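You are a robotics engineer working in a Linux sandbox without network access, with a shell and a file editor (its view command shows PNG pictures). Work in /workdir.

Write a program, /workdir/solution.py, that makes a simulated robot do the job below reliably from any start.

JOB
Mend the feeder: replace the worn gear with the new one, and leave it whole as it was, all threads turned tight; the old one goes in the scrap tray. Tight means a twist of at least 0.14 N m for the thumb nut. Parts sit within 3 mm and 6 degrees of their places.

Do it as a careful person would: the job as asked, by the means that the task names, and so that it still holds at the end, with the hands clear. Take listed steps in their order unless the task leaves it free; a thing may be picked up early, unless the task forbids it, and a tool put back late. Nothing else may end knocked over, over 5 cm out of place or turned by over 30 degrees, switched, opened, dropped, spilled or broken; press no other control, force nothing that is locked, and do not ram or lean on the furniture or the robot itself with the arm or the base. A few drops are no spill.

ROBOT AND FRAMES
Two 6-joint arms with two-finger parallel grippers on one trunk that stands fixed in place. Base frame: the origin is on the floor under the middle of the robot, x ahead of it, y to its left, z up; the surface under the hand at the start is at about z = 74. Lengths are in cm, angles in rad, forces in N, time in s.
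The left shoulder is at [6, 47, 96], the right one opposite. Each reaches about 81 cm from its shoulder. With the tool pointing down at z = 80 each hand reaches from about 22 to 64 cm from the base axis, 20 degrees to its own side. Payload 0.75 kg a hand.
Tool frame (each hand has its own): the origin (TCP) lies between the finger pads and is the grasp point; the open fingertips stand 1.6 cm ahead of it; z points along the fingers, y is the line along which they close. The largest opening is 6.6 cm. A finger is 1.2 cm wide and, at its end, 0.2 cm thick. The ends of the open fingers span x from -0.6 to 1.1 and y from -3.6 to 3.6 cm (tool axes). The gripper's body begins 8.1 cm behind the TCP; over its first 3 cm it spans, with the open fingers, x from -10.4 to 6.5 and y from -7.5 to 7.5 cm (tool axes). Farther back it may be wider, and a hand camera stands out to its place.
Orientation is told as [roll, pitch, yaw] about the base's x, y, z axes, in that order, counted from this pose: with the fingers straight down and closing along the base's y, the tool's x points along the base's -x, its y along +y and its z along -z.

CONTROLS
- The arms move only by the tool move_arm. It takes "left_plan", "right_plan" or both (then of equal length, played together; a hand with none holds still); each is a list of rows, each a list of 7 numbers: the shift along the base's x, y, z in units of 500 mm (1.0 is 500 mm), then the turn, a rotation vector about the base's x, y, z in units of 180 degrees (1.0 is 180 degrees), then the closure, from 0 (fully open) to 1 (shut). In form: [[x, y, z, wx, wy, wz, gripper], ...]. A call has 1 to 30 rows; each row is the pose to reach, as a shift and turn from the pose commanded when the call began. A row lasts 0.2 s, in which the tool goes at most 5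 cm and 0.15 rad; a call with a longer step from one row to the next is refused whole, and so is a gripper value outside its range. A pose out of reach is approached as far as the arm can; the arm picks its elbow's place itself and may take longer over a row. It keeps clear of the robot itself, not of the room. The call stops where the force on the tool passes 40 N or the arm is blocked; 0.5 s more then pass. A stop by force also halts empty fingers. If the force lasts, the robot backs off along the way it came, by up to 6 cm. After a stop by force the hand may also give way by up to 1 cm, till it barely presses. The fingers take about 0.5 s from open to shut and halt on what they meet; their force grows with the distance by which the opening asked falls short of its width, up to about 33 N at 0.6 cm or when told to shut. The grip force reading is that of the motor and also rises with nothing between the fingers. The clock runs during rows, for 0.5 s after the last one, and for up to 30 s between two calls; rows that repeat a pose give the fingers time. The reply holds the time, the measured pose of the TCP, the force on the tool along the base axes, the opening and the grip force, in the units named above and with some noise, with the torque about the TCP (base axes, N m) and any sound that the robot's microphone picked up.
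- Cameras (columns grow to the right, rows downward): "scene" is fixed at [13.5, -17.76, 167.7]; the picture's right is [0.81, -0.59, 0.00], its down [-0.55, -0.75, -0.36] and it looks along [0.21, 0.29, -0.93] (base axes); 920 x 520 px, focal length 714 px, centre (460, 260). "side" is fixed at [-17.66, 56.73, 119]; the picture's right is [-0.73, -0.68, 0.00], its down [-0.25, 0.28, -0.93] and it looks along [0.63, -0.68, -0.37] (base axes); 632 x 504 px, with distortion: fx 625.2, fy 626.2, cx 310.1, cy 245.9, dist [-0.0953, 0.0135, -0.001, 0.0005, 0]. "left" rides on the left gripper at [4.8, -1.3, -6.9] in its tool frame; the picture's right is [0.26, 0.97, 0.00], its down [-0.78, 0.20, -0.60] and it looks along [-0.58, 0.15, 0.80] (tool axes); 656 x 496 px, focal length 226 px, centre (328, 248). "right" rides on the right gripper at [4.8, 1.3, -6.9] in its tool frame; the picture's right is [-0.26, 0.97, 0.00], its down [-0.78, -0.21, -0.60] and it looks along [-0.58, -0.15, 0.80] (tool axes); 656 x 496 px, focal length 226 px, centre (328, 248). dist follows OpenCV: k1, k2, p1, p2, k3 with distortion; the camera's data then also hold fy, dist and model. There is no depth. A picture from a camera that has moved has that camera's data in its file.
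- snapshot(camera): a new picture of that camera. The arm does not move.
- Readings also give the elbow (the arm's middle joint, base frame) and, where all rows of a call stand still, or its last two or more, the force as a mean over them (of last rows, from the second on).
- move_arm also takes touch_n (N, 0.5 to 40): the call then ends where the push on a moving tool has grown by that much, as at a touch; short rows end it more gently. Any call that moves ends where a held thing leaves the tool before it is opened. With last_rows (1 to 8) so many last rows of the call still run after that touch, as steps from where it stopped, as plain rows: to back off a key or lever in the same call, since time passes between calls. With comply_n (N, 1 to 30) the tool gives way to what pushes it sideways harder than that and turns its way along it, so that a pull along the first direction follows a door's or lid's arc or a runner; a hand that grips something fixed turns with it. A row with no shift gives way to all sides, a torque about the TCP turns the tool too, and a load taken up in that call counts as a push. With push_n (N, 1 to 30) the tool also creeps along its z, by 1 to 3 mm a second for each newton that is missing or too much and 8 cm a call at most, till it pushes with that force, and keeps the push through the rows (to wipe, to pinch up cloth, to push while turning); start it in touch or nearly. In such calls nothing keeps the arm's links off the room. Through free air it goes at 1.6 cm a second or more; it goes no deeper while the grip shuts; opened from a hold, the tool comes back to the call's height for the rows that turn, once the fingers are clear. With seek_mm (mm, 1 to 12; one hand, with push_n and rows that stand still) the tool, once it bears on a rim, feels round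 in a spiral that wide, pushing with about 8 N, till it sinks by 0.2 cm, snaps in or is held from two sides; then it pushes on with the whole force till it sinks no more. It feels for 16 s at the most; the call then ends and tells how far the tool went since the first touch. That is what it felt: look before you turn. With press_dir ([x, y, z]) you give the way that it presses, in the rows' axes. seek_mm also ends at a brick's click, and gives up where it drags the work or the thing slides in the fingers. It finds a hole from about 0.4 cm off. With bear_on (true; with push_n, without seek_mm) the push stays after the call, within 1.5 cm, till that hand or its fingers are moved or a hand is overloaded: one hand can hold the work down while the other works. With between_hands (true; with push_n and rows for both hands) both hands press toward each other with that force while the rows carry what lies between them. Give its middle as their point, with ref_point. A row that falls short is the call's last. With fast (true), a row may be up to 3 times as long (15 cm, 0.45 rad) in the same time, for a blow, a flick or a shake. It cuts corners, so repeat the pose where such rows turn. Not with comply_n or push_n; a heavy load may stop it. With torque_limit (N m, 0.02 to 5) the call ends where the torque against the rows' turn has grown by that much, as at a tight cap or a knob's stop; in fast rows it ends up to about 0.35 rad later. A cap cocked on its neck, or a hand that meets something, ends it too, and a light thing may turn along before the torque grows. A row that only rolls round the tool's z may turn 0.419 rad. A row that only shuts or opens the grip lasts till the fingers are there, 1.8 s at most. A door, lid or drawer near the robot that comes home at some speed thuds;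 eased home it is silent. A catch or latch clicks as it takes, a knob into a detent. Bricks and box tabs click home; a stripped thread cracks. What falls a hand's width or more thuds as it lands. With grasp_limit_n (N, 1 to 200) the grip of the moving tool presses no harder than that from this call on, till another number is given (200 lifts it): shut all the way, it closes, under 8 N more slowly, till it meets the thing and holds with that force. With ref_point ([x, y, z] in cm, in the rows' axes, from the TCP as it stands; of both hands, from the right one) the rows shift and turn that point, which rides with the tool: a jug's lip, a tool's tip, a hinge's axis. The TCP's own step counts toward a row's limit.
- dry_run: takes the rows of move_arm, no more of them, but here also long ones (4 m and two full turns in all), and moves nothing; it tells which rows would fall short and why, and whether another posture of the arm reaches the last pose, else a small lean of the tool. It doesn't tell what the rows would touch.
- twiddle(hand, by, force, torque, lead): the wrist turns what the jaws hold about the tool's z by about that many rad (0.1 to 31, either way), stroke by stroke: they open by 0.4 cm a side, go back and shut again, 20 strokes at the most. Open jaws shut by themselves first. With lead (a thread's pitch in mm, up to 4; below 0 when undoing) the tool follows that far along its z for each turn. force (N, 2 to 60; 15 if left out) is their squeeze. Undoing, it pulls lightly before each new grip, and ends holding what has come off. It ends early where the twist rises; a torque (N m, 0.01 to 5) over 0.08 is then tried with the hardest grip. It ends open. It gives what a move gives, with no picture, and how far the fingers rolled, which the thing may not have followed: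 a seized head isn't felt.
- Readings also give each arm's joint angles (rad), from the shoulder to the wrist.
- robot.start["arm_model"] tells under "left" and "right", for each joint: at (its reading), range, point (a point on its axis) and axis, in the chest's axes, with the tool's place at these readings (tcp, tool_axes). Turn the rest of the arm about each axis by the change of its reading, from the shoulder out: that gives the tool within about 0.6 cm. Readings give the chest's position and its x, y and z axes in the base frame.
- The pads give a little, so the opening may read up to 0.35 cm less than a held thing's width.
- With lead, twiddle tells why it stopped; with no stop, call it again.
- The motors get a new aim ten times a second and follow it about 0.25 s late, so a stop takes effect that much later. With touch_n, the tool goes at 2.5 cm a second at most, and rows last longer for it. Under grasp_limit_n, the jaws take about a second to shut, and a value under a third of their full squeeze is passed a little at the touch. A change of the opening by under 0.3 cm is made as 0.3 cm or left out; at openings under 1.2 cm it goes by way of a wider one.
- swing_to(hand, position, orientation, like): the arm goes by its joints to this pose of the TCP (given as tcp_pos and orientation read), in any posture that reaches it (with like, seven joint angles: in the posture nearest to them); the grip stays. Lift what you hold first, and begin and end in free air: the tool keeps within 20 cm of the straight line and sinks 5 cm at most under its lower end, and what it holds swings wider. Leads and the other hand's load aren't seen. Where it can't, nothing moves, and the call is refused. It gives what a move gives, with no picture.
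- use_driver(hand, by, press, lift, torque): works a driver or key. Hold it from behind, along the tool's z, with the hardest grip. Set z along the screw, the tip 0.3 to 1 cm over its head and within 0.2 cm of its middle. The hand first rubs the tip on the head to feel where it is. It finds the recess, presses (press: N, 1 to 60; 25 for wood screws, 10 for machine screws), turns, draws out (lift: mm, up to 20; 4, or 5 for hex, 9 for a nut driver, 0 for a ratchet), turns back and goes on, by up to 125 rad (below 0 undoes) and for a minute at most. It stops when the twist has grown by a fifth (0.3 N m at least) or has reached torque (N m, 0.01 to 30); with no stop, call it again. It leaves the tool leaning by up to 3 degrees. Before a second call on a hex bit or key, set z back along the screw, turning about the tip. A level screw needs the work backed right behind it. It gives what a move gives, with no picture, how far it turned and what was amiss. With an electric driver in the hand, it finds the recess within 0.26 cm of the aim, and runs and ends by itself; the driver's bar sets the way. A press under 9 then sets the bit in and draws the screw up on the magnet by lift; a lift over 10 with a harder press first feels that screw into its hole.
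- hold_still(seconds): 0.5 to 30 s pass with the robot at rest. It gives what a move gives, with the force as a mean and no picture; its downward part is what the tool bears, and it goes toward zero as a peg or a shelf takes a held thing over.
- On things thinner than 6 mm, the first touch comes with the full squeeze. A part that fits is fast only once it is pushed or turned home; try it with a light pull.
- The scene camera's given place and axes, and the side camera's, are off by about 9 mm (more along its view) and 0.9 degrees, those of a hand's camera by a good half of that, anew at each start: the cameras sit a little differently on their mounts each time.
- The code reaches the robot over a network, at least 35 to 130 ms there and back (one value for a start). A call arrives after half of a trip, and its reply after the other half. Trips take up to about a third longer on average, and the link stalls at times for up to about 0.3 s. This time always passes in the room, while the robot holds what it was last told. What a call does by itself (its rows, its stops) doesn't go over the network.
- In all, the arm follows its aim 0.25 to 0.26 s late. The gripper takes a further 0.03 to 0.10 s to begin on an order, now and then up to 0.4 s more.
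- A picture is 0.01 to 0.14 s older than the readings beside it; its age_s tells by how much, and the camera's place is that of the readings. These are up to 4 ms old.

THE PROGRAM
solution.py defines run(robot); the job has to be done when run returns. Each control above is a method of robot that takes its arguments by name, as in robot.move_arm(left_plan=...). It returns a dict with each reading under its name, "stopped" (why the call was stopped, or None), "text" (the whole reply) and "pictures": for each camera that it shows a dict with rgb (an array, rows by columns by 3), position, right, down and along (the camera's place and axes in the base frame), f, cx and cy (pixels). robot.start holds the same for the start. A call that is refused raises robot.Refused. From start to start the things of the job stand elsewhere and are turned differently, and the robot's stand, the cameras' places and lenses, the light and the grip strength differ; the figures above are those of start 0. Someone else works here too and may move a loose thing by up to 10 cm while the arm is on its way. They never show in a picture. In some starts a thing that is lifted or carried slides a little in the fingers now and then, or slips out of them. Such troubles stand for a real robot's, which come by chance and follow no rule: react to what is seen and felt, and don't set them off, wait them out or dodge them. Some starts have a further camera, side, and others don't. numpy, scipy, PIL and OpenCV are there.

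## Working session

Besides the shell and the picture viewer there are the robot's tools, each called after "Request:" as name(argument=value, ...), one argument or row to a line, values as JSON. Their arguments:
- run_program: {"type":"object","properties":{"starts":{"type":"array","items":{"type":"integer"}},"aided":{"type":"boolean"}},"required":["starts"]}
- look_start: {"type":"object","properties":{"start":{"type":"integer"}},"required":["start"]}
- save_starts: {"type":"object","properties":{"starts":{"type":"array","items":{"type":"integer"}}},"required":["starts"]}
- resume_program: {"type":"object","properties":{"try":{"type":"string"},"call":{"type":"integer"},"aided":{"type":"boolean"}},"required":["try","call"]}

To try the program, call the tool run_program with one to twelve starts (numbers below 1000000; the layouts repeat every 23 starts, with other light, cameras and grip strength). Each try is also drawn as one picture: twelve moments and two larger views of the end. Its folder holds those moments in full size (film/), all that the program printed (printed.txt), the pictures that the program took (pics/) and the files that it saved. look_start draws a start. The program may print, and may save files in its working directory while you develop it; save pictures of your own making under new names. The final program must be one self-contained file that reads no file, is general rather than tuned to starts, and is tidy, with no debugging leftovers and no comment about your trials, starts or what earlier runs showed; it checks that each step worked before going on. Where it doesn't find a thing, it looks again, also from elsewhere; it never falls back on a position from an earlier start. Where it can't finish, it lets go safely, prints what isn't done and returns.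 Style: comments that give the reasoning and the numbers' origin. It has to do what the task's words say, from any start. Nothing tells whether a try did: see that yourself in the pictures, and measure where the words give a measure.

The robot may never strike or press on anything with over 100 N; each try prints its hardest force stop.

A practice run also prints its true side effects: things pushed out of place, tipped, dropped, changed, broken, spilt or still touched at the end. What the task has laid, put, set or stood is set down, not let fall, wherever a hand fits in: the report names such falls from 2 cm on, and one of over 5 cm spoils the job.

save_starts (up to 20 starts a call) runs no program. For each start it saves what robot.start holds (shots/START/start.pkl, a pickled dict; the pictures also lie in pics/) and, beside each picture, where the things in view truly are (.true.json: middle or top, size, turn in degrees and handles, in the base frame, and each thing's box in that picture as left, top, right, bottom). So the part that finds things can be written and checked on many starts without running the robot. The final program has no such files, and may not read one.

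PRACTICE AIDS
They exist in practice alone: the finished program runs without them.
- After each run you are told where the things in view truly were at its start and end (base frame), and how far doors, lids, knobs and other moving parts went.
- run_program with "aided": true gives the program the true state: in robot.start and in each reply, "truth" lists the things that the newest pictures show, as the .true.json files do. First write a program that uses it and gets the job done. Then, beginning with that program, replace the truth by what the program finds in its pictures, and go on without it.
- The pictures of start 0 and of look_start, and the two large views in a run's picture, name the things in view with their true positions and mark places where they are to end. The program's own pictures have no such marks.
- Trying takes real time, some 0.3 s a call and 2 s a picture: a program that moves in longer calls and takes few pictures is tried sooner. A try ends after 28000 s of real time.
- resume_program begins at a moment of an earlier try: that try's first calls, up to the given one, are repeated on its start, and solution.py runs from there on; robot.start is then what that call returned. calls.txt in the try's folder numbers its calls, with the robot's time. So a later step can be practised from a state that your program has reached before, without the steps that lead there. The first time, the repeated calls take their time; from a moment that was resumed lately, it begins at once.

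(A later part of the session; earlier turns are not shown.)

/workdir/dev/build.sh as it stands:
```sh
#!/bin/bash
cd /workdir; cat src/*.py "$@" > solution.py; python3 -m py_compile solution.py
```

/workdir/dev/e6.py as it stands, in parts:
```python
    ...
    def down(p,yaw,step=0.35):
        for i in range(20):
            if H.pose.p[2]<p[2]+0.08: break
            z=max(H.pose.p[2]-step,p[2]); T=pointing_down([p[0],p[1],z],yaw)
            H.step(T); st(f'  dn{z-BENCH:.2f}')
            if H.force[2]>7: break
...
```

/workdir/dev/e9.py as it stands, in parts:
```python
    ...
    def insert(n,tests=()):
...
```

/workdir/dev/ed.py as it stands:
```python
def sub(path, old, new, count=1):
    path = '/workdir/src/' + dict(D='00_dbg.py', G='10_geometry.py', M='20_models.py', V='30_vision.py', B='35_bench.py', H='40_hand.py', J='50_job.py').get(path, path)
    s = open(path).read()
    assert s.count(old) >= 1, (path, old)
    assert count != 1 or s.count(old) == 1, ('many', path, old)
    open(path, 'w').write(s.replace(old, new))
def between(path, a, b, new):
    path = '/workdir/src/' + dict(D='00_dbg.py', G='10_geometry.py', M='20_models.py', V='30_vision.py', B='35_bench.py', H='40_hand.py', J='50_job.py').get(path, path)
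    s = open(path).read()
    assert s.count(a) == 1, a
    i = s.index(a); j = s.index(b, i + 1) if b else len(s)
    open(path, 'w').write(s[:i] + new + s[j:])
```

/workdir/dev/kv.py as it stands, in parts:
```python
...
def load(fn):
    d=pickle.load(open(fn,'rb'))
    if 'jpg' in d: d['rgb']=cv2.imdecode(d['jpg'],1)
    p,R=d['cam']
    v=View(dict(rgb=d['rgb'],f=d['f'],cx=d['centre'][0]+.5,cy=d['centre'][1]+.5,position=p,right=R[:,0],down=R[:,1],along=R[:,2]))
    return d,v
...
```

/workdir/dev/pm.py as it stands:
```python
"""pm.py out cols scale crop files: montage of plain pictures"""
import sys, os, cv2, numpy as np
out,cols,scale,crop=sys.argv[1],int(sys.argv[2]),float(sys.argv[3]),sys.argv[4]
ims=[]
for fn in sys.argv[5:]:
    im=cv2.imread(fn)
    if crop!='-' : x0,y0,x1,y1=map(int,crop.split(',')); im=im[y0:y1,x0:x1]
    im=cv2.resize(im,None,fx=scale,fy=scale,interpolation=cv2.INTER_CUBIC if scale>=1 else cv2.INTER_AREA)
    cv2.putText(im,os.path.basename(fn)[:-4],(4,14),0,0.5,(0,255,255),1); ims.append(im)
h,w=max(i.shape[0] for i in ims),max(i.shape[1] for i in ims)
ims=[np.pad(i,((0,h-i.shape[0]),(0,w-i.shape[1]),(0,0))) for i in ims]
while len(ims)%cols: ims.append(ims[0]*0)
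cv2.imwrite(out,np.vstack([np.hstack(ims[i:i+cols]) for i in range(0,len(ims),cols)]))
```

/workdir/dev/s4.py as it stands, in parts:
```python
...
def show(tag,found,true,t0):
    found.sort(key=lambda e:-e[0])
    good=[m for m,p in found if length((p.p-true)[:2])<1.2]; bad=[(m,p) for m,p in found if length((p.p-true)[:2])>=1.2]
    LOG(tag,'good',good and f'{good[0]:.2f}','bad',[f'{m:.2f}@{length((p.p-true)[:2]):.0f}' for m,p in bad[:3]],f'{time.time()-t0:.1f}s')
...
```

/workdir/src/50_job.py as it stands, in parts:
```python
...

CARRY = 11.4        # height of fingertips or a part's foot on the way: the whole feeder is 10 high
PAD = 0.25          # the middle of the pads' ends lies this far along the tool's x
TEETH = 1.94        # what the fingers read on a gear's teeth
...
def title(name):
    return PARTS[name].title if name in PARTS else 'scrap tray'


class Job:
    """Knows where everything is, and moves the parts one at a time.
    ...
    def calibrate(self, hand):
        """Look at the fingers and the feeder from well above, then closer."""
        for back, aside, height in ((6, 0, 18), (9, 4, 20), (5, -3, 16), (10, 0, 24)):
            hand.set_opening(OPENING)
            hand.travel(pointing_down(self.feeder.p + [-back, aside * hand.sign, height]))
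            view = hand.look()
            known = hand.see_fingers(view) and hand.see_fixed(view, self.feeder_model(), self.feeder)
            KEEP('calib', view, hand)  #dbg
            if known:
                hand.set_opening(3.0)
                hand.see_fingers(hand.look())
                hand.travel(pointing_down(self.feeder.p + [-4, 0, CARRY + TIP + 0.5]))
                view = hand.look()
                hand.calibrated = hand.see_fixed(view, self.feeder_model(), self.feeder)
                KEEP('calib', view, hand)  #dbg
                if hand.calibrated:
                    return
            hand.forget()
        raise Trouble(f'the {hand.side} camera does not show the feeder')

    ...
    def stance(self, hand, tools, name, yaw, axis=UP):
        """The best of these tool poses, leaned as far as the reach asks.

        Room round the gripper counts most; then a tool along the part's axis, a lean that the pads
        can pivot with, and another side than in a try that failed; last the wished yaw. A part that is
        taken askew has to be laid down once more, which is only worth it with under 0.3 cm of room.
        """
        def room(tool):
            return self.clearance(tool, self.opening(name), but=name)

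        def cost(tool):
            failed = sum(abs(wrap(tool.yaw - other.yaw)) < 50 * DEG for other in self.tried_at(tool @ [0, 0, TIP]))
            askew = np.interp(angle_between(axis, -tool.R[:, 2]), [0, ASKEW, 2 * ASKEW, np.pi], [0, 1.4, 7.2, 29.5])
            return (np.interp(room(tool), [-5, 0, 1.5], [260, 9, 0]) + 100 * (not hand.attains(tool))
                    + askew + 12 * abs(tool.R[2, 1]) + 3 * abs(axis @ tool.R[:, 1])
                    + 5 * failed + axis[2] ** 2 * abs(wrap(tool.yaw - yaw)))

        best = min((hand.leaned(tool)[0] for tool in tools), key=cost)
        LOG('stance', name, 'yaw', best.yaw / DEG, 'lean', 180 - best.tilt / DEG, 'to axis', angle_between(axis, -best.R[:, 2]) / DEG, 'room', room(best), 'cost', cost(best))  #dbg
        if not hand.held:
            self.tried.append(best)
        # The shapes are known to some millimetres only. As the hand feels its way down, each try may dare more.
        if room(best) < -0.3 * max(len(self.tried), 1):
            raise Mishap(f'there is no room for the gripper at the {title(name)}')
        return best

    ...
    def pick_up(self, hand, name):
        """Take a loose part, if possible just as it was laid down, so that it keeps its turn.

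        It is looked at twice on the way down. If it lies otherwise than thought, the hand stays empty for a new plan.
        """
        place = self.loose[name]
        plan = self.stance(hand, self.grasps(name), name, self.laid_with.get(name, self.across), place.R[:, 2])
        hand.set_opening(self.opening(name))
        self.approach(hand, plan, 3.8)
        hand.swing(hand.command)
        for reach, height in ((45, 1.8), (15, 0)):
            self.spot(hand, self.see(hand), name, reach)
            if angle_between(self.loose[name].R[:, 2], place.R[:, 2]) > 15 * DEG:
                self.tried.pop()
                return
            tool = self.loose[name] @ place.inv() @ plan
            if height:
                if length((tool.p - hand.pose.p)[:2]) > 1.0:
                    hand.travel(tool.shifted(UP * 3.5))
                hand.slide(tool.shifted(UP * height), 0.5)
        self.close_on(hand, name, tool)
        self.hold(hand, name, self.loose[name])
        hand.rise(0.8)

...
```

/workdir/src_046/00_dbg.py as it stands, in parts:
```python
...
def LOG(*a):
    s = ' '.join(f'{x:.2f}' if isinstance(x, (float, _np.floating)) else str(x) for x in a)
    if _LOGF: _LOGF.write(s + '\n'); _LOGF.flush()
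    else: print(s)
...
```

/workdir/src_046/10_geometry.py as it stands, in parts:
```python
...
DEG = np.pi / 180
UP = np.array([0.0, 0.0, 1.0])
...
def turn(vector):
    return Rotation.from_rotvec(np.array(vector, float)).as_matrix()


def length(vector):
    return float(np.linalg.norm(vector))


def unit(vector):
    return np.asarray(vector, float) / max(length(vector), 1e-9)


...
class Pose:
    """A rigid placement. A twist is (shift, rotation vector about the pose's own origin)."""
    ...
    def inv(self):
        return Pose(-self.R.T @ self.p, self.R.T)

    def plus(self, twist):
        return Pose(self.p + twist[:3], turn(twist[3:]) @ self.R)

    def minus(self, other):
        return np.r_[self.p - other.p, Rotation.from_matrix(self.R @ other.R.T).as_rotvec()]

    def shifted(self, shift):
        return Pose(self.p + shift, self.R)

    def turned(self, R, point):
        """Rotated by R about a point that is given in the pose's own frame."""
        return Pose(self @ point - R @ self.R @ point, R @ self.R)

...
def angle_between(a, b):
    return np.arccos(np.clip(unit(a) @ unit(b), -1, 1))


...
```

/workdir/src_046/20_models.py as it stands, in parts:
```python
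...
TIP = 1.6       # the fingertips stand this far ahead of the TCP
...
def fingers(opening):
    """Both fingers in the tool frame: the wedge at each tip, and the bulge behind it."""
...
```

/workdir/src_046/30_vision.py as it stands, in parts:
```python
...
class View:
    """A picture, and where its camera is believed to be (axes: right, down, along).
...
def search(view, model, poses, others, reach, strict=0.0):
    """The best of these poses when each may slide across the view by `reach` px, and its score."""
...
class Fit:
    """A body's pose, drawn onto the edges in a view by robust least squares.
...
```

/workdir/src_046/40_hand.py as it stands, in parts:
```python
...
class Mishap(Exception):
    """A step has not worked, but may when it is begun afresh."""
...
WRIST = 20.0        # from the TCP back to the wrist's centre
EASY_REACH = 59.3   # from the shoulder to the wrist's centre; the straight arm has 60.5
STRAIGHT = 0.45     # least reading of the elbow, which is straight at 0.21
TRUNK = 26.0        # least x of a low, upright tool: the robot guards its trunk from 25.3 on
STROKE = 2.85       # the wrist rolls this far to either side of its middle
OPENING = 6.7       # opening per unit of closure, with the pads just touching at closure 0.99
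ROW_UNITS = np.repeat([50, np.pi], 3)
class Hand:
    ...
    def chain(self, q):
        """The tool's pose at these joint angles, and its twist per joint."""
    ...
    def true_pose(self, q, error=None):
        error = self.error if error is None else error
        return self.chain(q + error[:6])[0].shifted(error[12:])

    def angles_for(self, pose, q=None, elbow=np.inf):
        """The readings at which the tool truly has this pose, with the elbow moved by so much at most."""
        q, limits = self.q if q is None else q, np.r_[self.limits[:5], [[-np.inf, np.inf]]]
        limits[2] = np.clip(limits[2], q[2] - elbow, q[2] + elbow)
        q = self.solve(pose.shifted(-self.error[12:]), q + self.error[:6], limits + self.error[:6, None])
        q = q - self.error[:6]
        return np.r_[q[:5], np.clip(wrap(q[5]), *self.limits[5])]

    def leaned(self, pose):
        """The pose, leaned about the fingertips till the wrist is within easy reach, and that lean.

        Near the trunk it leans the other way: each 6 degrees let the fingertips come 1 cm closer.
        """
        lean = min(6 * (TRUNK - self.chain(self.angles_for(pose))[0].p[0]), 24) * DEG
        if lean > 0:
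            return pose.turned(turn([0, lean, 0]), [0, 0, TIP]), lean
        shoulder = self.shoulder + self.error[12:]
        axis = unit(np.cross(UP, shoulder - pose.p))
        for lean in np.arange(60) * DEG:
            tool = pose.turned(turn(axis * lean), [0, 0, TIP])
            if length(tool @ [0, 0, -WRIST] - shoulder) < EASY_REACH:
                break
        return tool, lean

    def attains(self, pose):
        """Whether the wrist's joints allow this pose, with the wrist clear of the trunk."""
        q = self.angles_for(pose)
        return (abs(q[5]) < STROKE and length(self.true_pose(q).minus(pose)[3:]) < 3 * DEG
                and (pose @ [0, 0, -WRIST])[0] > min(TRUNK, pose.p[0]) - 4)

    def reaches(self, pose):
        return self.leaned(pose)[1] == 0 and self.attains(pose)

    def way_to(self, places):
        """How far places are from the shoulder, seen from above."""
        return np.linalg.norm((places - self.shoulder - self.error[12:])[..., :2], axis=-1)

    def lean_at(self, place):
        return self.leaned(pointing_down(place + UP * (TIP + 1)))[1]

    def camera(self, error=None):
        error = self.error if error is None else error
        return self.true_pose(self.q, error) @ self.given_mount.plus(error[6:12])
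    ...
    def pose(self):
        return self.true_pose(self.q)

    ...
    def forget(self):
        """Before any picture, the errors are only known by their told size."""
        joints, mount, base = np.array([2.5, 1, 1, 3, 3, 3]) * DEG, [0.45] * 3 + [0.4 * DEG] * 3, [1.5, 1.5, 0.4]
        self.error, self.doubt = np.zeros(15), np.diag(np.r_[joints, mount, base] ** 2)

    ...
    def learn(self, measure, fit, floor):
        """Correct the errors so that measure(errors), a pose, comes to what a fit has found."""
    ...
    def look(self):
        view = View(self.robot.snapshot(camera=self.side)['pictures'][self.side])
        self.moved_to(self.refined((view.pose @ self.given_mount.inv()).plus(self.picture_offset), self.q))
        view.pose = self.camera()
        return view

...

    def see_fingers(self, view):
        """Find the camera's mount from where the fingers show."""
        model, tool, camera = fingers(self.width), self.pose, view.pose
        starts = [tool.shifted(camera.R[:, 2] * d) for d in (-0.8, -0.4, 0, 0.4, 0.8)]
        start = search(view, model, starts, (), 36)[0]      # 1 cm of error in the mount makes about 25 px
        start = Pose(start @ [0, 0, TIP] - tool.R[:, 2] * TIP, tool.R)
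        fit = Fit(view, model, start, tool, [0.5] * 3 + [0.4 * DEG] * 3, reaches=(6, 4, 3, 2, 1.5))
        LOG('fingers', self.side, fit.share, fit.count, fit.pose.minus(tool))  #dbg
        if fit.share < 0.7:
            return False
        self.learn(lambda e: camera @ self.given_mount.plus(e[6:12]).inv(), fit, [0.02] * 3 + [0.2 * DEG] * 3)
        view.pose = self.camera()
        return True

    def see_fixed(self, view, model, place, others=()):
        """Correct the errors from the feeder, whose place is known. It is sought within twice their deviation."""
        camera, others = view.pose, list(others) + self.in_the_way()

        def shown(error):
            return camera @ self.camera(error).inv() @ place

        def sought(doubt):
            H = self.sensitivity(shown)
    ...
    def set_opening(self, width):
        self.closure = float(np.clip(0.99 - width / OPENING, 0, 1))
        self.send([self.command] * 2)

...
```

View /workdir/v/b2049.png

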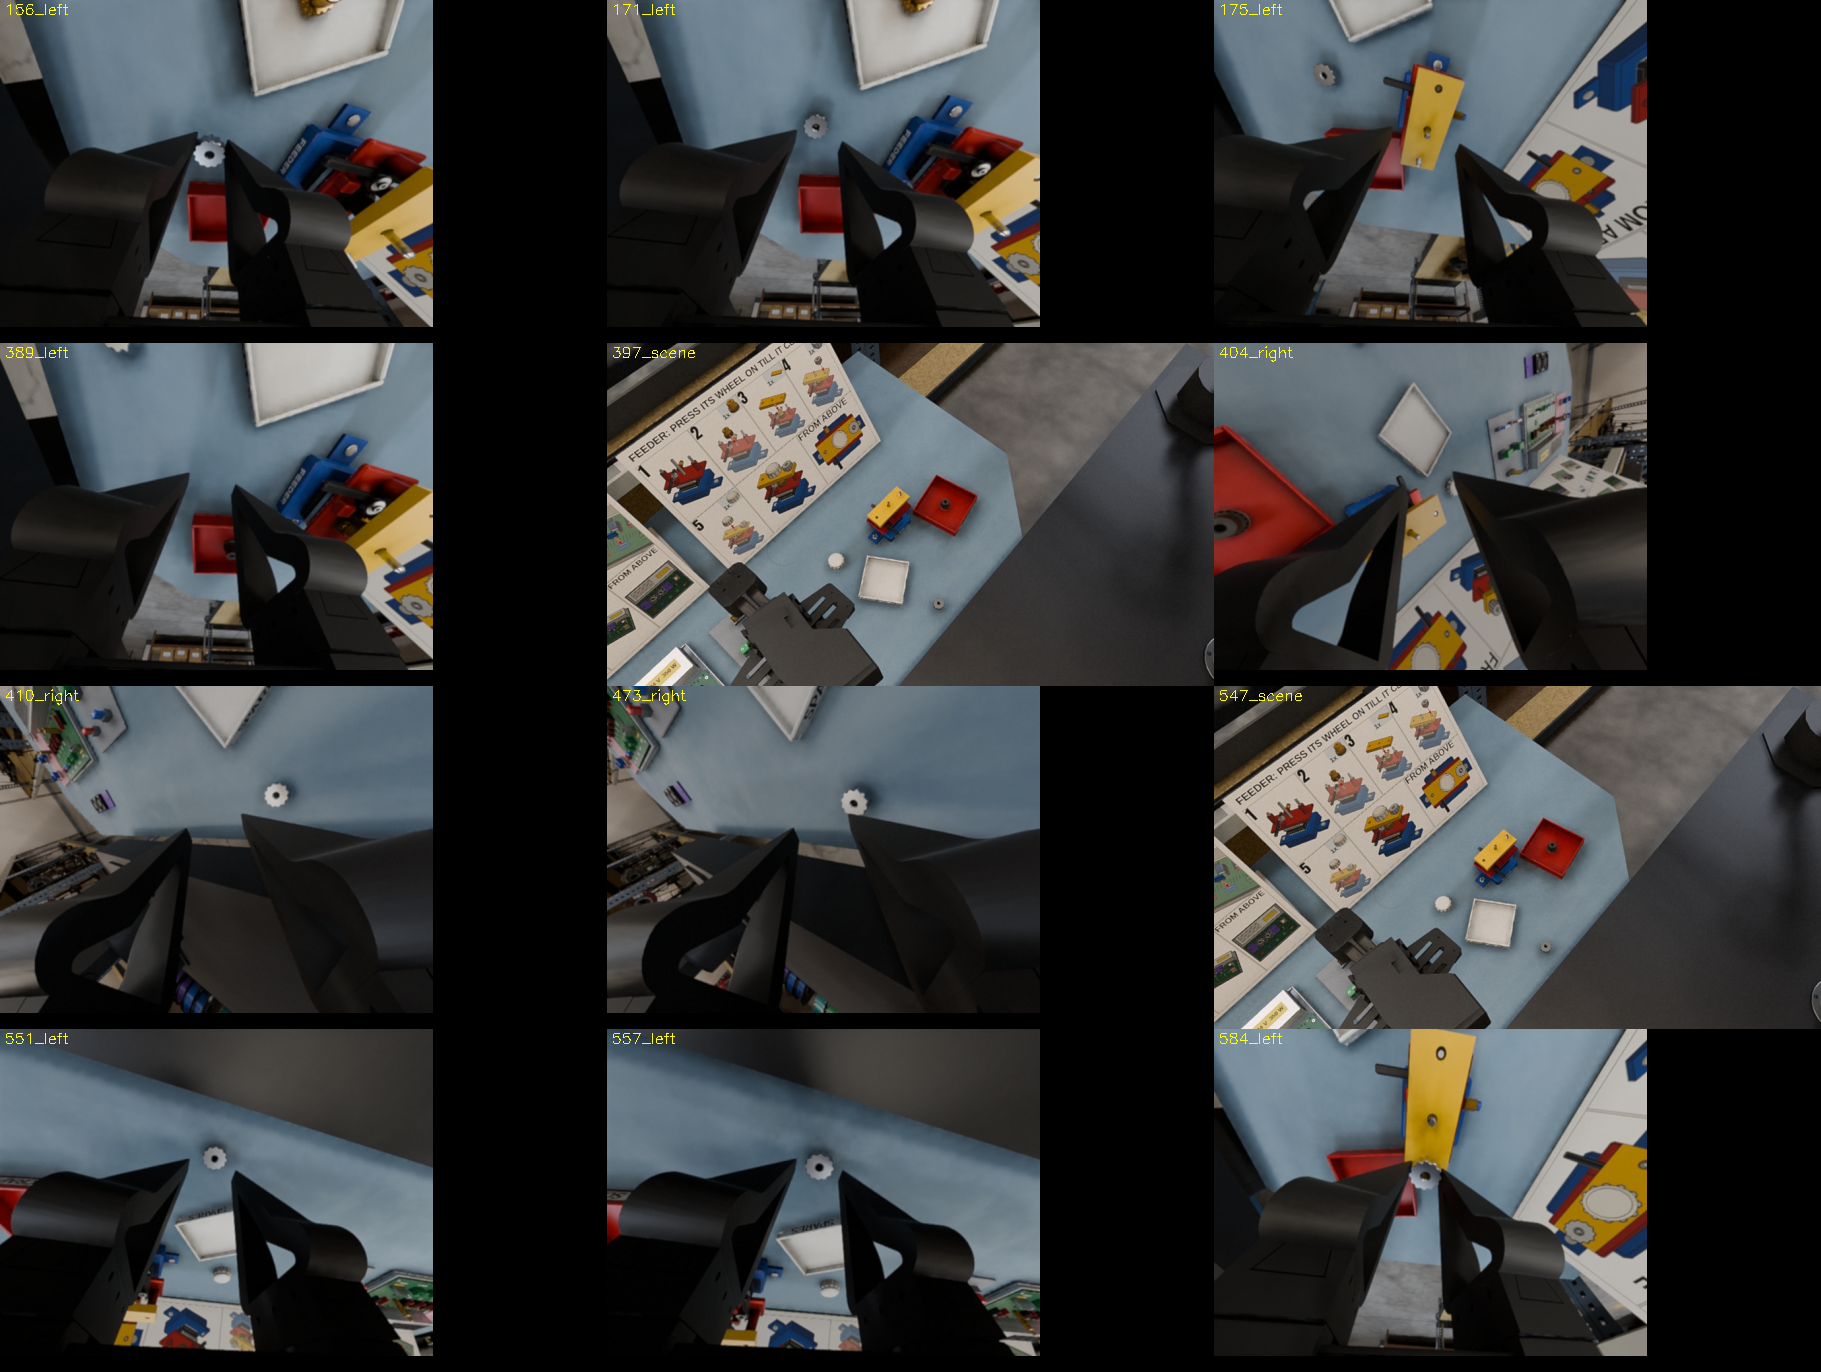

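```bash
cd /workdir/dev; grep -h -E '^lay (new|worn)' ../runs/04[0-7]*/log.txt | cut -c1-170 | head -30; cat > e48.py <<'EOF'
from ed import *
# --- the trunk: the robot is asked
sub('H', '''TRUNK = 26.0        # least x of a low, upright tool: the robot guards its trunk from 25.3 on
''', '''TRUNK = 26.0        # a low, upright tool is free beyond this x; the robot's guard of its trunk begins at 21 to 25
''')
between('H', '    def leaned(self, pose):', '    def way_to(self, places):', '''    def leaned(self, pose):
        """The pose, leaned about the fingertips till the wrist is within easy reach, and that lean."""
        shoulder = self.shoulder + self.error[12:]
        axis = unit(np.cross(UP, shoulder - pose.p))
        for lean in np.arange(60) * DEG:
            tool = pose.turned(turn(axis * lean), [0, 0, TIP])
            if length(tool @ [0, 0, -WRIST] - shoulder) < EASY_REACH:
                break
        return tool, lean

    def attains(self, pose):
        """Whether the wrist's joints allow this pose."""
        q = self.angles_for(pose)
        return abs(q[5]) < STROKE and length(self.true_pose(q).minus(pose)[3:]) < 3 * DEG

    def near_trunk(self, pose):
        read = self.chain(self.angles_for(pose))[0]
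        return min(read.p[0], (read @ [0, 0, -WRIST])[0] + 4) < TRUNK

    def reaches(self, pose):
        return self.leaned(pose)[1] == 0 and self.attains(pose) and not self.near_trunk(pose)

    def allowed(self, pose):
        """Whether the robot would let the tool come down to this pose. Near the trunk a dry run tells."""
        if not self.near_trunk(pose):
            return True
        origin, above = self.chain(self.command)[0], self.angles_for(pose.shifted(UP * CARRY))
        way = [*np.linspace(self.command, above, 9)[1:], self.angles_for(pose, above)]
        rows = [np.r_[self.chain(q)[0].minus(origin) / ROW_UNITS, self.closure].tolist() for q in way]
        text = self.robot.dry_run(**{self.side + '_plan': rows})['text']
        LOG('DRY', pose.p, 'yaw', pose.yaw / DEG, 'lean', 180 - pose.tilt / DEG, text[:200])  #dbg
        return "robot's body" not in text

''')
sub('J', '''CARRY = 11.4        # height of fingertips or a part's foot on the way: the whole feeder is 10 high
''', '')
sub('H', '''STROKE = 2.85 ''', '''CARRY = 11.4        # height of fingertips or a part's foot on the way: the whole feeder is 10 high
STROKE = 2.85 ''')
sub('J', '''        """The best of these tool poses, leaned as far as the reach asks.
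''', '''        """The best of these tool poses, leaned as far as the reach asks, or away from the trunk.
''')
sub('J', '''        best = min((hand.leaned(tool)[0] for tool in tools), key=cost)
''', '''        leans = (0, 12, 24) if hand.near_trunk(tools[0]) else (0,)      # each 6 degrees gain about 1 cm there
        tools = [hand.leaned(tool.turned(turn([0, lean * DEG, 0]), [0, 0, TIP]))[0] for lean in leans for tool in tools]
        best = next(filter(hand.allowed, sorted(tools, key=cost)), None)
        if best is None:
            raise Mishap(f'the place for the {title(name)} is too near the trunk')
''')
sub('J', '''        It is looked at twice on the way down. If it lies otherwise than thought, the hand stays empty for a new plan.
''', '''        It is looked at twice on the way down. If the plan doesn't suit how it lies, the hand stays empty for a new one.
''')
sub('J', '''            if angle_between(self.loose[name].R[:, 2], place.R[:, 2]) > 15 * DEG:
                self.tried.pop()
                return
            tool = self.loose[name] @ place.inv() @ plan
''', '''            tool = self.loose[name] @ place.inv() @ plan
            if angle_between(self.loose[name].R[:, 2], place.R[:, 2]) > 15 * DEG or not hand.allowed(tool):
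                self.tried.pop()
                return
''')
# --- the fingers: a wider search, and two pictures that agree
between('H', '    def see_fingers(self, view):', '    def see_fixed(self', '''    def see_fingers(self, view):
        """Find the camera's mount from where the fingers show. Returns by how much it was off; inf if they don't.

        The camera may sit 1 cm to a side, which makes about 25 px, and several times as far along its view.
        """
        model, tool, camera = fingers(self.width), self.pose, view.pose

        def fitted(depth):
            start = search(view, model, [tool.shifted(camera.R[:, 2] * depth)], (), 50)[0]
            start = Pose(start @ [0, 0, TIP] - tool.R[:, 2] * TIP, tool.R)
            return Fit(view, model, start, tool, [0.7] * 3 + [0.4 * DEG] * 3, reaches=(6, 4, 3, 2, 1.5))

        fit = max(map(fitted, np.linspace(-3.2, 3.2, 17)), key=attrgetter('share'))
        LOG('fingers', self.side, fit.share, fit.count, fit.pose.minus(tool))  #dbg
        if fit.share < 0.7:
            return np.inf
        self.learn(lambda e: camera @ self.given_mount.plus(e[6:12]).inv(), fit, [0.02] * 3 + [0.2 * DEG] * 3)
        view.pose = self.camera()
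        return length(fit.pose.p - tool.p)

''')
sub('H', '[0.45] * 3 + [0.4 * DEG] * 3, [1.5', '[0.7] * 3 + [0.4 * DEG] * 3, [1.5')
EOF
python3 e48.py; grep -n 'def between' -A12 ed.py
```

```text
lay new [-3.36 14.4   0.  ] -90.51 lean 0.55 tilt 0.00 margin 2.00 False room 4.74
lay new [-3.36 14.4   0.  ] -90.51 lean 0.11 tilt 0.00 margin 2.00 False room 4.74
lay new [-3.36 14.4   0.  ] -90.51 lean 0.43 tilt 0.00 margin 2.00 False room 4.74
lay new [-3.36 14.4   0.  ] -90.51 lean 0.26 tilt 0.00 margin 2.00 False room 4.74
lay new [-3.36 14.4   0.  ] -90.51 lean 0.24 tilt 0.00 margin 2.00 False room 4.74
lay new [-3.36 14.4   0.  ] -90.51 lean 0.57 tilt 0.00 margin 2.00 False room 4.74
lay new [-3.36 14.4   0.  ] -90.51 lean 0.20 tilt 0.00 margin 2.00 False room 4.74
lay new [-3.36 14.4   0.  ] -90.51 lean 0.21 tilt 0.00 margin 2.00 False room 4.74
lay new [-3.36 14.4   0.  ] -90.51 lean 0.51 tilt 0.00 margin 2.00 False room 4.74
lay new [-3.36 14.4   0.  ] -90.51 lean 0.27 tilt 0.00 margin 2.00 False room 4.74
lay new [-3.36 14.4   0.  ] -90.51 lean 0.05 tilt 0.00 margin 2.00 False room 4.74
lay new [-3.36 14.4   0.  ] -90.51 lean 0.07 tilt 0.00 margin 2.00 False room 4.74
lay new [-3.36 14.4   0.  ] -90.51 lean 0.18 tilt 0.00 margin 2.00 False room 4.74
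lay new [-3.36 14.4   0.  ] -90.51 lean 0.59 tilt 0.00 margin 2.00 False room 4.74
lay new [-3.36 14.4   0.  ] -90.51 lean 0.22 tilt 0.00 margin 2.00 False room 4.74
lay new [-3.36 14.4   0.  ] -90.51 lean 0.18 tilt 0.00 margin 2.00 False room 4.74
lay new [-13.48   7.07   0.  ] -89.23 lean 0.21 tilt 0.00 margin 2.00 False room 2.46 ways [44.85 58.53]
lay new [-14.98   8.02   0.  ] -90.27 lean 0.09 tilt 0.00 margin 2.00 False room 4.45 ways [51.07 55.94]
lay new [-11.62  -7.01   0.  ] -91.80 lean 0.70 tilt 0.00 margin 2.00 False room 4.61 ways [58.91 46.4 ]
lay new [-11.73   1.63   0.  ] -90.56 lean 0.38 tilt 0.00 margin 2.00 False room 3.40 ways [50.53 54.  ]
lay worn [-11.85   0.22   0.  ] -88.98 lean 0.40 tilt 0.00 margin 2.00 False room 2.06 ways [57.27 48.28]
lay new [-14.63  10.4    0.  ] -91.54 lean 0.74 tilt 0.00 margin 2.00 False room 5.53 ways [48.93 58.89]
lay worn [-12.77 -11.45   0.  ] -89.94 lean 0.31 tilt 0.00 margin 2.00 False room 9.01 ways [55.34 51.98]
lay new [-15.36  -7.6    0.  ] -0.51 lean 0.44 tilt 0.00 margin 2.00 False room 6.50 ways [58.3  44.22]
lay new [-11.18  -6.76   0.  ] -89.49 lean 0.05 tilt 0.00 margin 2.00 False room 5.15 ways [59.06 47.19]
7:def between(path, a, b, new):
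8-    path = '/workdir/src/' + dict(D='00_dbg.py', G='10_geometry.py', M='20_models.py', V='30_vision.py', B='35_bench.py', H='40_hand.py', J='50_job.py').get(path, path)
9-    s = open(path).read()
10-    assert s.count(a) == 1, a
11-    i = s.index(a); j = s.index(b, i + 1) if b else len(s)
12-    open(path, 'w').write(s[:i] + new + s[j:])
```

```bash
cd /workdir/dev; cat > e49.py <<'EOF'
from ed import *
sub('H', '''    def see_fingers(self, view):
        """Find the camera's mount from where the fingers show. Returns by how much it was off; inf if they don't.
''', '''    def see_fingers(self, view, within=np.inf):
        """Find the camera's mount from the fingers. False if they don't show, or not that near where they should.
''')
sub('H', '''        if fit.share < 0.7:
            return np.inf
''', '''        if fit.share < 0.7 or length(fit.pose.p - tool.p) > within:
            return False
''')
sub('H', '''        return length(fit.pose.p - tool.p)
''', '''        return True
''')
sub('J', '''        """Look at the fingers and the feeder from well above, then closer."""
''', '''        """Look at the fingers and the feeder from well above, then closer.

        A dark thing behind a fingertip can pass for a piece of it, so pictures at two openings have to agree.
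        """
''')
sub('J', '''            if known:
                hand.set_opening(3.0)
                hand.see_fingers(hand.look())
''', '''            hand.set_opening(3.0)
            if known and hand.see_fingers(hand.look(), within=0.15):
''')
EOF
python3 e49.py; cat > m4.py <<'EOF'
import sys; sys.path.insert(0,'/workdir/dev')
from kv import *
import json
def one(fn,side,w):
    j=json.load(open(fn[:-3]+'json')); j['rgb']=cv2.imread(fn)[...,::-1]; view=View(j)
    sg=1 if side=='left' else -1
    axes=np.array([[0.2562,0.9666,0],[-0.7755,0.2055,-0.597],[-0.577,0.153,0.8023]]); axes[[0,1,2],[0,1,1]]*=sg
    mount=Pose([4.8,-1.3*sg,-6.9],Rotation.from_matrix(axes.T).as_matrix())
    camera=view.pose; tool=camera@mount.inv(); model=fingers(w)
    def fitted(depth):
        start=search(view,model,[tool.shifted(camera.R[:,2]*depth)],(),50)[0]
        start=Pose(start@[0,0,TIP]-tool.R[:,2]*TIP,tool.R)
        return Fit(view,model,start,tool,[0.7]*3+[0.4*DEG]*3,reaches=(6,4,3,2,1.5))
    fit=max(map(fitted,np.linspace(-3.2,3.2,17)),key=attrgetter('share'))
    return fit.share,camera.R.T@(fit.pose.p-tool.p)
done=set()
for r in sorted(glob.glob('/workdir/runs/0[2-4]*'),reverse=True):
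    st=r.split('start')[1]
    if st in done or not os.path.exists(r+'/calls.txt') or r.split('/')[-1]<'024' or r.split('/')[-1][:3]=='048': continue
    for side in ('left','right'):
        p=sorted([f for f in glob.glob(r+f'/pics/*_{side}.png') if '/000_' not in f],key=lambda f:int(os.path.basename(f).split('_')[0]))
        if len(p)<8: continue
        done.add(st)
        a=one(p[0],side,6.6); b=one(p[1],side,3.0)
        print(r.split('/')[-1],side,f'{a[0]:.2f} {b[0]:.2f}',' '.join(f'{x:.2f}' for x in a[1]),f'{length(a[1]-b[1]):.2f}',flush=True)
EOF
python3 m4.py > /tmp/m4.txt; wc -l /tmp/m4.txt; sort -k8 -n /tmp/m4.txt | tail -20; python3 - <<'EOF'
import numpy as np
d=np.array([l.split()[2:] for l in open('/tmp/m4.txt')],float)
print(np.percentile(d,[0,1,5,50,95,99,100],axis=0).round(2)); print(d.std(0))
EOF
```

```text
156 /tmp/m4.txt
041_start1125 left 0.99 0.97 0.20 -0.02 -0.03 0.05
041_start1174 left 1.00 0.97 0.24 0.24 -0.07 0.05
043_start2031 right 0.98 0.99 0.28 -0.28 -0.24 0.05
043_start2035 left 1.00 1.00 -0.03 0.44 -0.01 0.05
024_start1019 right 0.99 0.98 -0.41 0.46 1.28 0.06
025_start1035 left 1.00 1.00 0.81 0.35 -0.06 0.06
025_start1043 right 1.00 1.00 -0.20 0.41 0.17 0.06
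038_start1123 left 1.00 1.00 -0.54 -0.14 0.09 0.06
046_start2048 left 0.99 0.97 0.30 0.46 0.05 0.06
031_start1087 left 1.00 0.98 -0.32 -0.59 -0.24 0.07
038_start1126 left 1.00 1.00 0.50 0.14 0.54 0.07
038_start1119 left 1.00 1.00 -0.43 -0.07 1.01 0.08
038_start1121 left 0.89 0.99 -0.29 -0.20 -0.08 0.08
047_start2049 left 1.00 0.99 -0.46 -0.17 0.93 0.09
031_start1086 left 0.99 1.00 -0.07 -0.34 0.96 0.10
028_start1061 left 0.99 0.95 0.70 0.03 0.33 0.33
025_start1041 left 1.00 0.88 -0.46 -0.40 -1.35 1.68
032_start1105 left 0.99 0.85 -0.22 -0.43 -0.60 1.73
032_start1090 left 1.00 0.83 -0.02 -0.21 -0.91 1.77
032_start1111 left 1.00 0.86 -0.15 -0.00 -0.19 1.92
[[ 0.89  0.83 -0.8  -0.71 -1.5   0.  ]
 [ 0.93  0.86 -0.73 -0.67 -1.37  0.  ]
 [ 0.96  0.94 -0.54 -0.54 -1.05  0.01]
 [ 1.    0.99 -0.02 -0.07 -0.08  0.02]
 [ 1.    1.    0.51  0.48  0.96  0.08]
 [ 1.    1.    0.66  0.69  1.25  1.75]
 [ 1.    1.    0.81  0.74  1.28  1.92]]
[0.01576285 0.0269804  0.31682442 0.31617768 0.61597662 0.27812512]
```

```bash
cd /workdir; grep 2052 /tmp/m4.txt; for r in 028_start1061 025_start1041 032_start1105 032_start1090; do grep -E '^(fingers|fixed)' runs/$r/log.txt | head -5 | cut -c1-100; echo; done; f() { ls runs/$1/pics/*_left.png | grep -v /000_ | sort | sed -n 2p; }; python3 dev/pm.py v/c.png 2 1 100,60,600,340 $(f 028_start1061) $(f 025_start1041) $(f 032_start1105) $(f 032_start1090)
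```

```text
047_start2052 left 0.94 1.00 -0.02 -0.40 0.61 0.01
fingers left 0.86 0.99 96 [ 0.04  0.73 -0.24  0.01 -0.   -0.02]
fixed left 60 0.86 0.98 163 [-0.19 -0.2   0.01] [-1.16 -0.73 -0.19]
fingers left 0.99 0.97 65 [-0.03 -0.03  0.06  0.   -0.   -0.  ]
fixed left 6 0.85 0.91 158 [0.05 0.11 0.02] [-0.21  0.03  0.06]
fixed left 6 0.96 0.99 217 [-0.03 -0.13  0.07] [-0.2  -0.2   0.02]

fingers left 0.52 0.63 60 [-0.59 -1.1  -0.41 -0.   -0.01  0.01]
fingers left 0.51 0.78 91 [-0.94 -0.69  0.72  0.   -0.   -0.01]
fixed left 60 0.79 0.94 150 [ 0.48  2.63 -0.59] [ 2.61  2.07 -1.66]
fingers left 0.89 0.98 105 [-0.04 -0.06  0.12  0.   -0.   -0.  ]
fixed left 6 0.81 0.91 159 [-0.14 -0.13  0.07] [-0.07 -0.25 -0.22]

fingers left 1.00 105 [-0.64 -0.41  0.17 -0.   -0.    0.01]
fixed left 60 0.98 170 [ 0.46  0.29 -0.14] [ 1.4  -0.49 -0.15]
fingers left 1.00 96 [ 0.02  0.02  0.01  0.   -0.   -0.01]
fixed left 6 0.94 158 [-0.01  0.09 -0.01] [-0.08 -0.01  0.  ]
fixed left 6 0.97 266 [-0.07  0.02  0.14] [ 0.08  0.46 -0.06]

fingers left 0.92 105 [-0.67 -0.2   0.59 -0.   -0.    0.  ]
fixed left 60 0.97 166 [ 0.49 -0.03 -0.24] [ 1.13 -0.52  0.02]
fingers left 0.98 99 [-0.02 -0.    0.04 -0.   -0.   -0.  ]
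fixed left 6 0.94 162 [ 0.04 -0.02  0.03] [-0.01  0.01  0.05]
fixed left 6 0.98 260 [-0.14 -0.18  0.13] [-0.19  0.31 -0.06]
```

View /workdir/v/c.png

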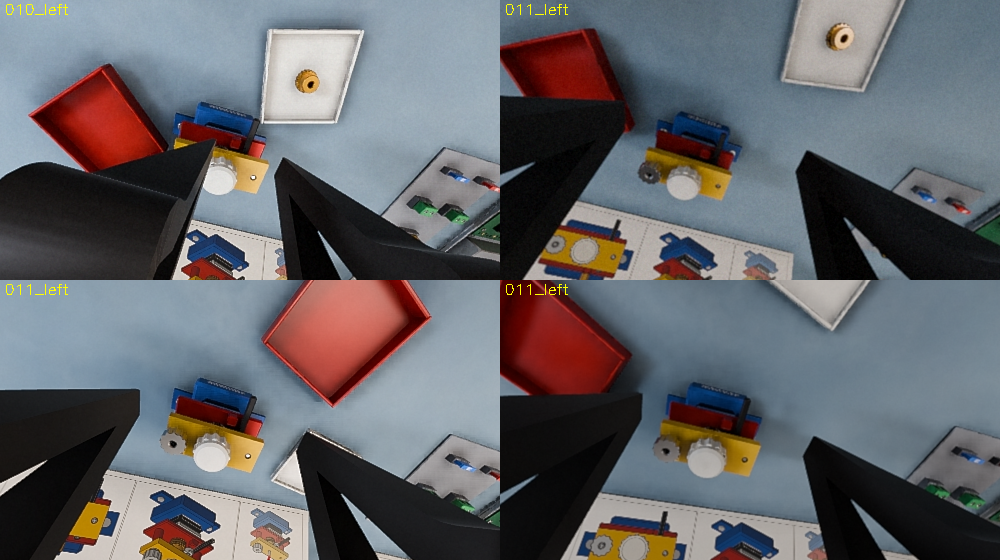

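```bash
cd /workdir; grep -n snapshot runs/046_start2049/calls.txt | sed -n 36,42p; cat > dev/x_mid.py <<'EOF'

# dev: take the job up in the middle of an earlier try
import json as _json, glob as _glob
_MID = {2055: ('046_start2055', [], dict(cover=(49.7, -13.8), nut=(28.9, 3.5), wheel=(29.8, -2.4), worn=(35.8, -15.9), new=(26, -6.6))),
        2049: ('046_start2049', ['new', 'cover'], dict(nut=(31, 19), wheel=(42, 27), worn=(34.8, 4.6)))}[_WHICH]
_run = run
def run(robot):
    class Proxy:
        Refused = robot.Refused
        start = dict(robot.start, pictures={s: robot.snapshot(camera=s)['pictures'][s] for s in ('left', 'right')})
        first = True
        def __getattr__(self, name):
            return getattr(robot, name)
        def snapshot(self, camera):
            r = robot.snapshot(camera=camera)
            if camera == 'scene' and Proxy.first:
                Proxy.first = False
                fn = f'/workdir/runs/{_MID[0]}/pics/003_scene'
                r['pictures']['scene'] = dict(_json.load(open(fn + '.json')), rgb=cv2.imread(fn + '.png')[..., ::-1])
            return r
    for side in ('left', 'right'):
        robot.move_arm(**{side + '_plan': [[0, 0, 0.06 * (i + 1), 0, 0, 0, 0.5] for i in range(4)]})
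    Proxy.start = dict(robot.hold_still(seconds=0.5), arm_model=robot.start['arm_model'])
    Proxy.start['pictures'] = {s: robot.snapshot(camera=s)['pictures'][s] for s in ('left', 'right')}
    _choose = Job.choose_worker
    def choose(self):
        self.mounted = list(_MID[1]); self.loose.pop('new', None)
        _J['F0'] = np.array({2055: [41, 0, 74.], 2049: [41, 15, 74.]}[_WHICH])
        for name, xy in _MID[2].items():
            self.last_seen[name] = np.array([*xy, 74.]) + self.feeder.p - _J['F0']
        _choose(self)
    Job.choose_worker = choose
    _run(Proxy())
EOF
dev/build.sh; echo '_WHICH = 2055' > /tmp/w.py; dev/build.sh /tmp/w.py dev/x_mid.py
```

```text
362:362 424.3 s snapshot
364:364 426.4 s snapshot
366:366 428.6 s snapshot
371:371 440.2 s snapshot
432:432 491.4 s snapshot
504:504 559.3 s snapshot
508:508 568.7 s snapshot
```

Request:
resume_program(
  try="046_start2055",
  call=375,
  aided=true,
)

```text
start 2055: the program ran to its end; ended at 768 s after 134 calls; force stops 0; side effects: none; picture: runs/049_start2055/film.png
truly, at the start (base frame, cm): new gear middle [30.3, 11.9, 75.4], turned -108.0 degrees; feeder cover middle [41.0, 0.0, 81.6], turned -90.0 degrees; thumb nut middle [41.0, -3.3, 82.7], turned -90.0 degrees; feed wheel middle [41.0, 0.0, 83.2], turned -90.0 degrees; worn gear middle [41.0, 0.0, 80.0], turned -90.0 degrees; scrap tray top [35.7, -16.1, 74.4], turned -76.0 degrees; scrap tray middle [35.7, -16.1, 75.1], turned -76.0 degrees; spares dish middle [30.3, 11.9, 74.6], turned -108.0 degrees; blue fuse middle [37.5, 30.2, 75.8], turned -90.0 degrees; terminal block middle [43.0, 30.2, 75.8], turned -90.0 degrees; red fuse middle [37.5, 35.8, 75.8], turned -90.0 degrees; feeder leaflet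 middle [66.6, 1.1, 87.3], turned -89.0 degrees; module stand middle [43.0, 33.0, 74.7], turned -90.0 degrees; terminal block middle [43.0, 35.8, 75.8], turned -90.0 degrees; memory card middle [48.5, 33.0, 76.2], turned -90.0 degrees
truly, at the end (base frame, cm): new gear middle [20.2, -0.5, 75.0], turned -103.0 degrees; feeder cover middle [49.7, -13.8, 74.4], turned -90.0 degrees; thumb nut middle [28.9, 3.5, 74.7], turned 83.0 degrees; feed wheel middle [29.8, -2.4, 74.8], turned -90.0 degrees; worn gear middle [35.8, -15.9, 75.4], turned -90.0 degrees; scrap tray top [35.7, -16.0, 74.4], turned -76.0 degrees; fan bridge middle [27.0, 54.0, 74.7], turned -87.0 degrees; red fuse middle [37.5, 35.8, 75.8], turned -90.0 degrees; blue fuse middle [37.5, 30.2, 75.8], turned -90.0 degrees; terminal block middle [43.0, 35.8, 75.8], turned -90.0 degrees; printer controller middle [43.5, 54.0, 76.5], turned -90.0 degrees; terminal block middle [43.0, 30.2, 75.8], turned -90.0 degrees; module stand middle [43.0, 33.0, 74.7], turned -90.0 degrees; memory card middle [48.5, 33.0, 76.2], turned -90.0 degrees; stepper driver middle [38.5, 71.6, 75.7], turned -86.0 degrees; stepper driver middle [43.9, 71.6, 75.7], turned -98.0 degrees
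Not finished: all tries to find the worn gear have failed.
Not done: find the worn gear; find the thumb nut; scrap the worn gear; put on the new gear; put on the cover; put on the thumb nut; fasten the thumb nut; put on the feed wheel; fasten the feed wheel
```

```bash
cd /workdir; grep -v '^   step' runs/049_start2055/log.txt | sed -n 1,75p | cut -c1-200
```

```text
PIC k001_scene
feeder 0.71 [41.18 -0.24 74.  ] 0.52
sight tray ['0.79 [ -5.14 -15.95]', '0.53 [ -5.   -16.53]']
sight new ['0.54 [-10.59  11.75]', '0.25 [-14.82   9.47]', '0.10 [ 1.94 30.26]', '0.09 [ 1.95 29.19]', '0.02 [-4.07 29.78]']
      TRUE new [-9.8   1.5   0.01] est-true [-0.76 10.2   0.39] yaw -103.00 tilt 0 est tilt 0.00
fingers right 1.00 103 [-0.35  0.02  0.01  0.    0.    0.  ]
fixed right 60 0.93 139 [ 0.64 -0.42 -0.11] [-1.44 -0.51 -1.77]
PIC k002_calib
fingers right 0.98 90 [-0.   -0.01  0.02  0.    0.    0.  ]
fixed right 6 0.95 143 [-0.18  0.07  0.02] [-0.13 -0.3   0.05]
PIC k003_calib
WORKER right [('left', np.float64(61.6), False), ('right', np.float64(59.1), True)]
MOVE find cover #10
PIC k004_scene
gone []
sight cover ['1.08 [  8.82 -13.61]', '0.91 [  8.82 -13.61]', '0.51 [  8.84 -17.67]', '0.36 [  8.84 -17.67]']
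      TRUE cover [  8.7 -13.8   0. ] est-true [0.12 0.19 0.  ] yaw -90.00 tilt 0 est tilt 0.00
MOVE find wheel #13
PIC k005_scene
gone []
sight wheel ['1.08 [-11.1   -2.45]', '1.08 [-11.1   -2.45]', '0.89 [-11.9    2.42]', '0.79 [-11.1   -2.45]', '0.79 [-11.1   -2.45]']
      TRUE wheel [-11.2  -2.4  -0. ] est-true [ 0.1  -0.05  0.  ] yaw -90.00 tilt 0 est tilt 0.00
MOVE find new #14
PIC k006_scene
gone []
sight new ['0.82 [ -5.05 -15.9 ]', '0.81 [-20.62  -0.61]', '0.67 [ -5.05 -15.9 ]', '0.66 [-20.62  -0.61]', '0.66 [-12.03   3.41]']
      TRUE new [-20.8   -0.5    0.01] est-true [ 15.76 -15.33   0.39] yaw -103.00 tilt 0 est tilt 0.00
MOVE find worn #15
PIC k007_scene
gone []
sight worn ['0.35 [ -0.73 -14.51]', '0.35 [ -0.74 -14.52]']
fixed right 7 0.97 123 [-0.27  0.03 -0.04] [ 0.04 -0.24  0.29]
PIC k008_worn_seek
sight worn ['0.70 [-12.07   3.1 ]', '0.45 [ -3.46 -12.6 ]', '0.45 [ -3.46 -12.61]', '0.45 [ -3.46 -12.61]', '0.44 [ -3.44 -12.64]']
      TRUE worn [ -5.2  -15.9    0.41] est-true [-6.86 19.   -0.41] yaw -90.00 tilt 0 est tilt 0.00
MOVE find nut #19
PIC k009_scene
gone ['worn']
MOVE find worn #22
PIC k010_scene
gone []
sight worn ['0.26 [ -0.71 -14.49]', '0.26 [ -0.69 -14.59]']
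fixed right 6 0.98 116 [ 0.21 -0.01  0.03] [ 0.01 -0.56 -0.43]
PIC k011_worn_seek
sight worn ['0.50 [-11.87   3.41]', '0.48 [-11.87   3.4 ]', '0.45 [-8.89  7.48]', '0.39 [-12.81   3.03]', '0.34 [-8.73  7.99]']
      TRUE worn [ -5.2  -15.9    0.41] est-true [-6.67 19.31 -0.41] yaw -90.00 tilt 0 est tilt 0.00
MOVE find nut #26
PIC k012_scene
gone ['worn']
MOVE find worn #29
PIC k013_scene
gone []
sight worn ['0.34 [ -0.36 -15.42]', '0.26 [ -0.32 -15.54]']
fixed right 6 0.97 115 [ 0.05 -0.04 -0.07] [ 0.07 -0.28 -0.14]
PIC k014_worn_seek
sight worn ['0.47 [-11.89   3.35]', '0.47 [-11.89   3.35]', '0.46 [-8.99  7.27]', '0.42 [-12.77   3.08]', '0.35 [-8.82  7.84]']
      TRUE worn [ -5.2  -15.9    0.41] est-true [-6.69 19.25 -0.41] yaw -90.00 tilt 0 est tilt 0.00
MOVE find nut #33
PIC k015_scene
gone ['worn']
MOVE find worn #36
PIC k016_scene
gone []
sight worn ['0.32 [ -0.37 -15.41]', '0.25 [ -0.6  -14.96]']
fixed right 6 0.98 115 [-0.04  0.    0.01] [-0.08 -0.28 -0.22]
PIC k017_worn_seek
sight worn ['0.49 [-11.92   3.36]', '0.49 [-11.92   3.36]', '0.43 [-12.93   3.38]', '0.40 [-9.01  7.22]', '0.37 [-13.13  15.81]']
      TRUE worn [ -5.2  -15.9    0.41] est-true [-6.72 19.26 -0.41] yaw -90.00 tilt 0 est tilt 0.00
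MOVE find nut #40
PIC k018_scene
gone ['worn']
MOVE find worn #43
PIC k019_scene
gone []
sight worn ['0.31 [ -0.34 -15.21]', '0.30 [ -0.34 -15.24]']
```

```bash
cd /workdir; grep '^sight' runs/047_start2055/log.txt | cut -c1-150; python3 dev/kv.py v/c.png 2 3 320,150,600,350 runs/049_start2055/k001_scene.pkl runs/049_start2055/k006_scene.pkl; grep -h -m1 '^sight new' runs/0[34]*/log.txt | sed "s/sight new \['//" | awk '{print $1}' | sort -n | tr '\n' ' '
```

```text
sight tray ['0.79 [ -5.14 -15.95]', '0.53 [ -5.   -16.53]']
sight new ['0.54 [-10.59  11.75]', '0.25 [-14.82   9.5 ]', '0.10 [ 1.94 30.26]', '0.09 [ 1.95 29.19]', '0.02 [-4.07 29.76]']
0.54 0.54 0.64 0.72 0.73 0.73 0.75 0.76 0.76 0.76 0.76 0.76 0.77 0.78 0.78 0.78 0.79 0.79 0.79 0.79 0.79 0.79 0.79 0.79 0.80 0.80 0.80 0.80 0.80 0.80 0.80 0.80 0.80 0.81 0.81 0.81 0.81 0.81 0.82 0.82 0.82 0.82 0.82 0.82 0.82 0.82 0.82 0.83 0.83 0.83 0.84 0.84 0.84 0.84 0.84 0.84 0.85 0.85 0.85 0.86 0.86 0.86 0.87 
```

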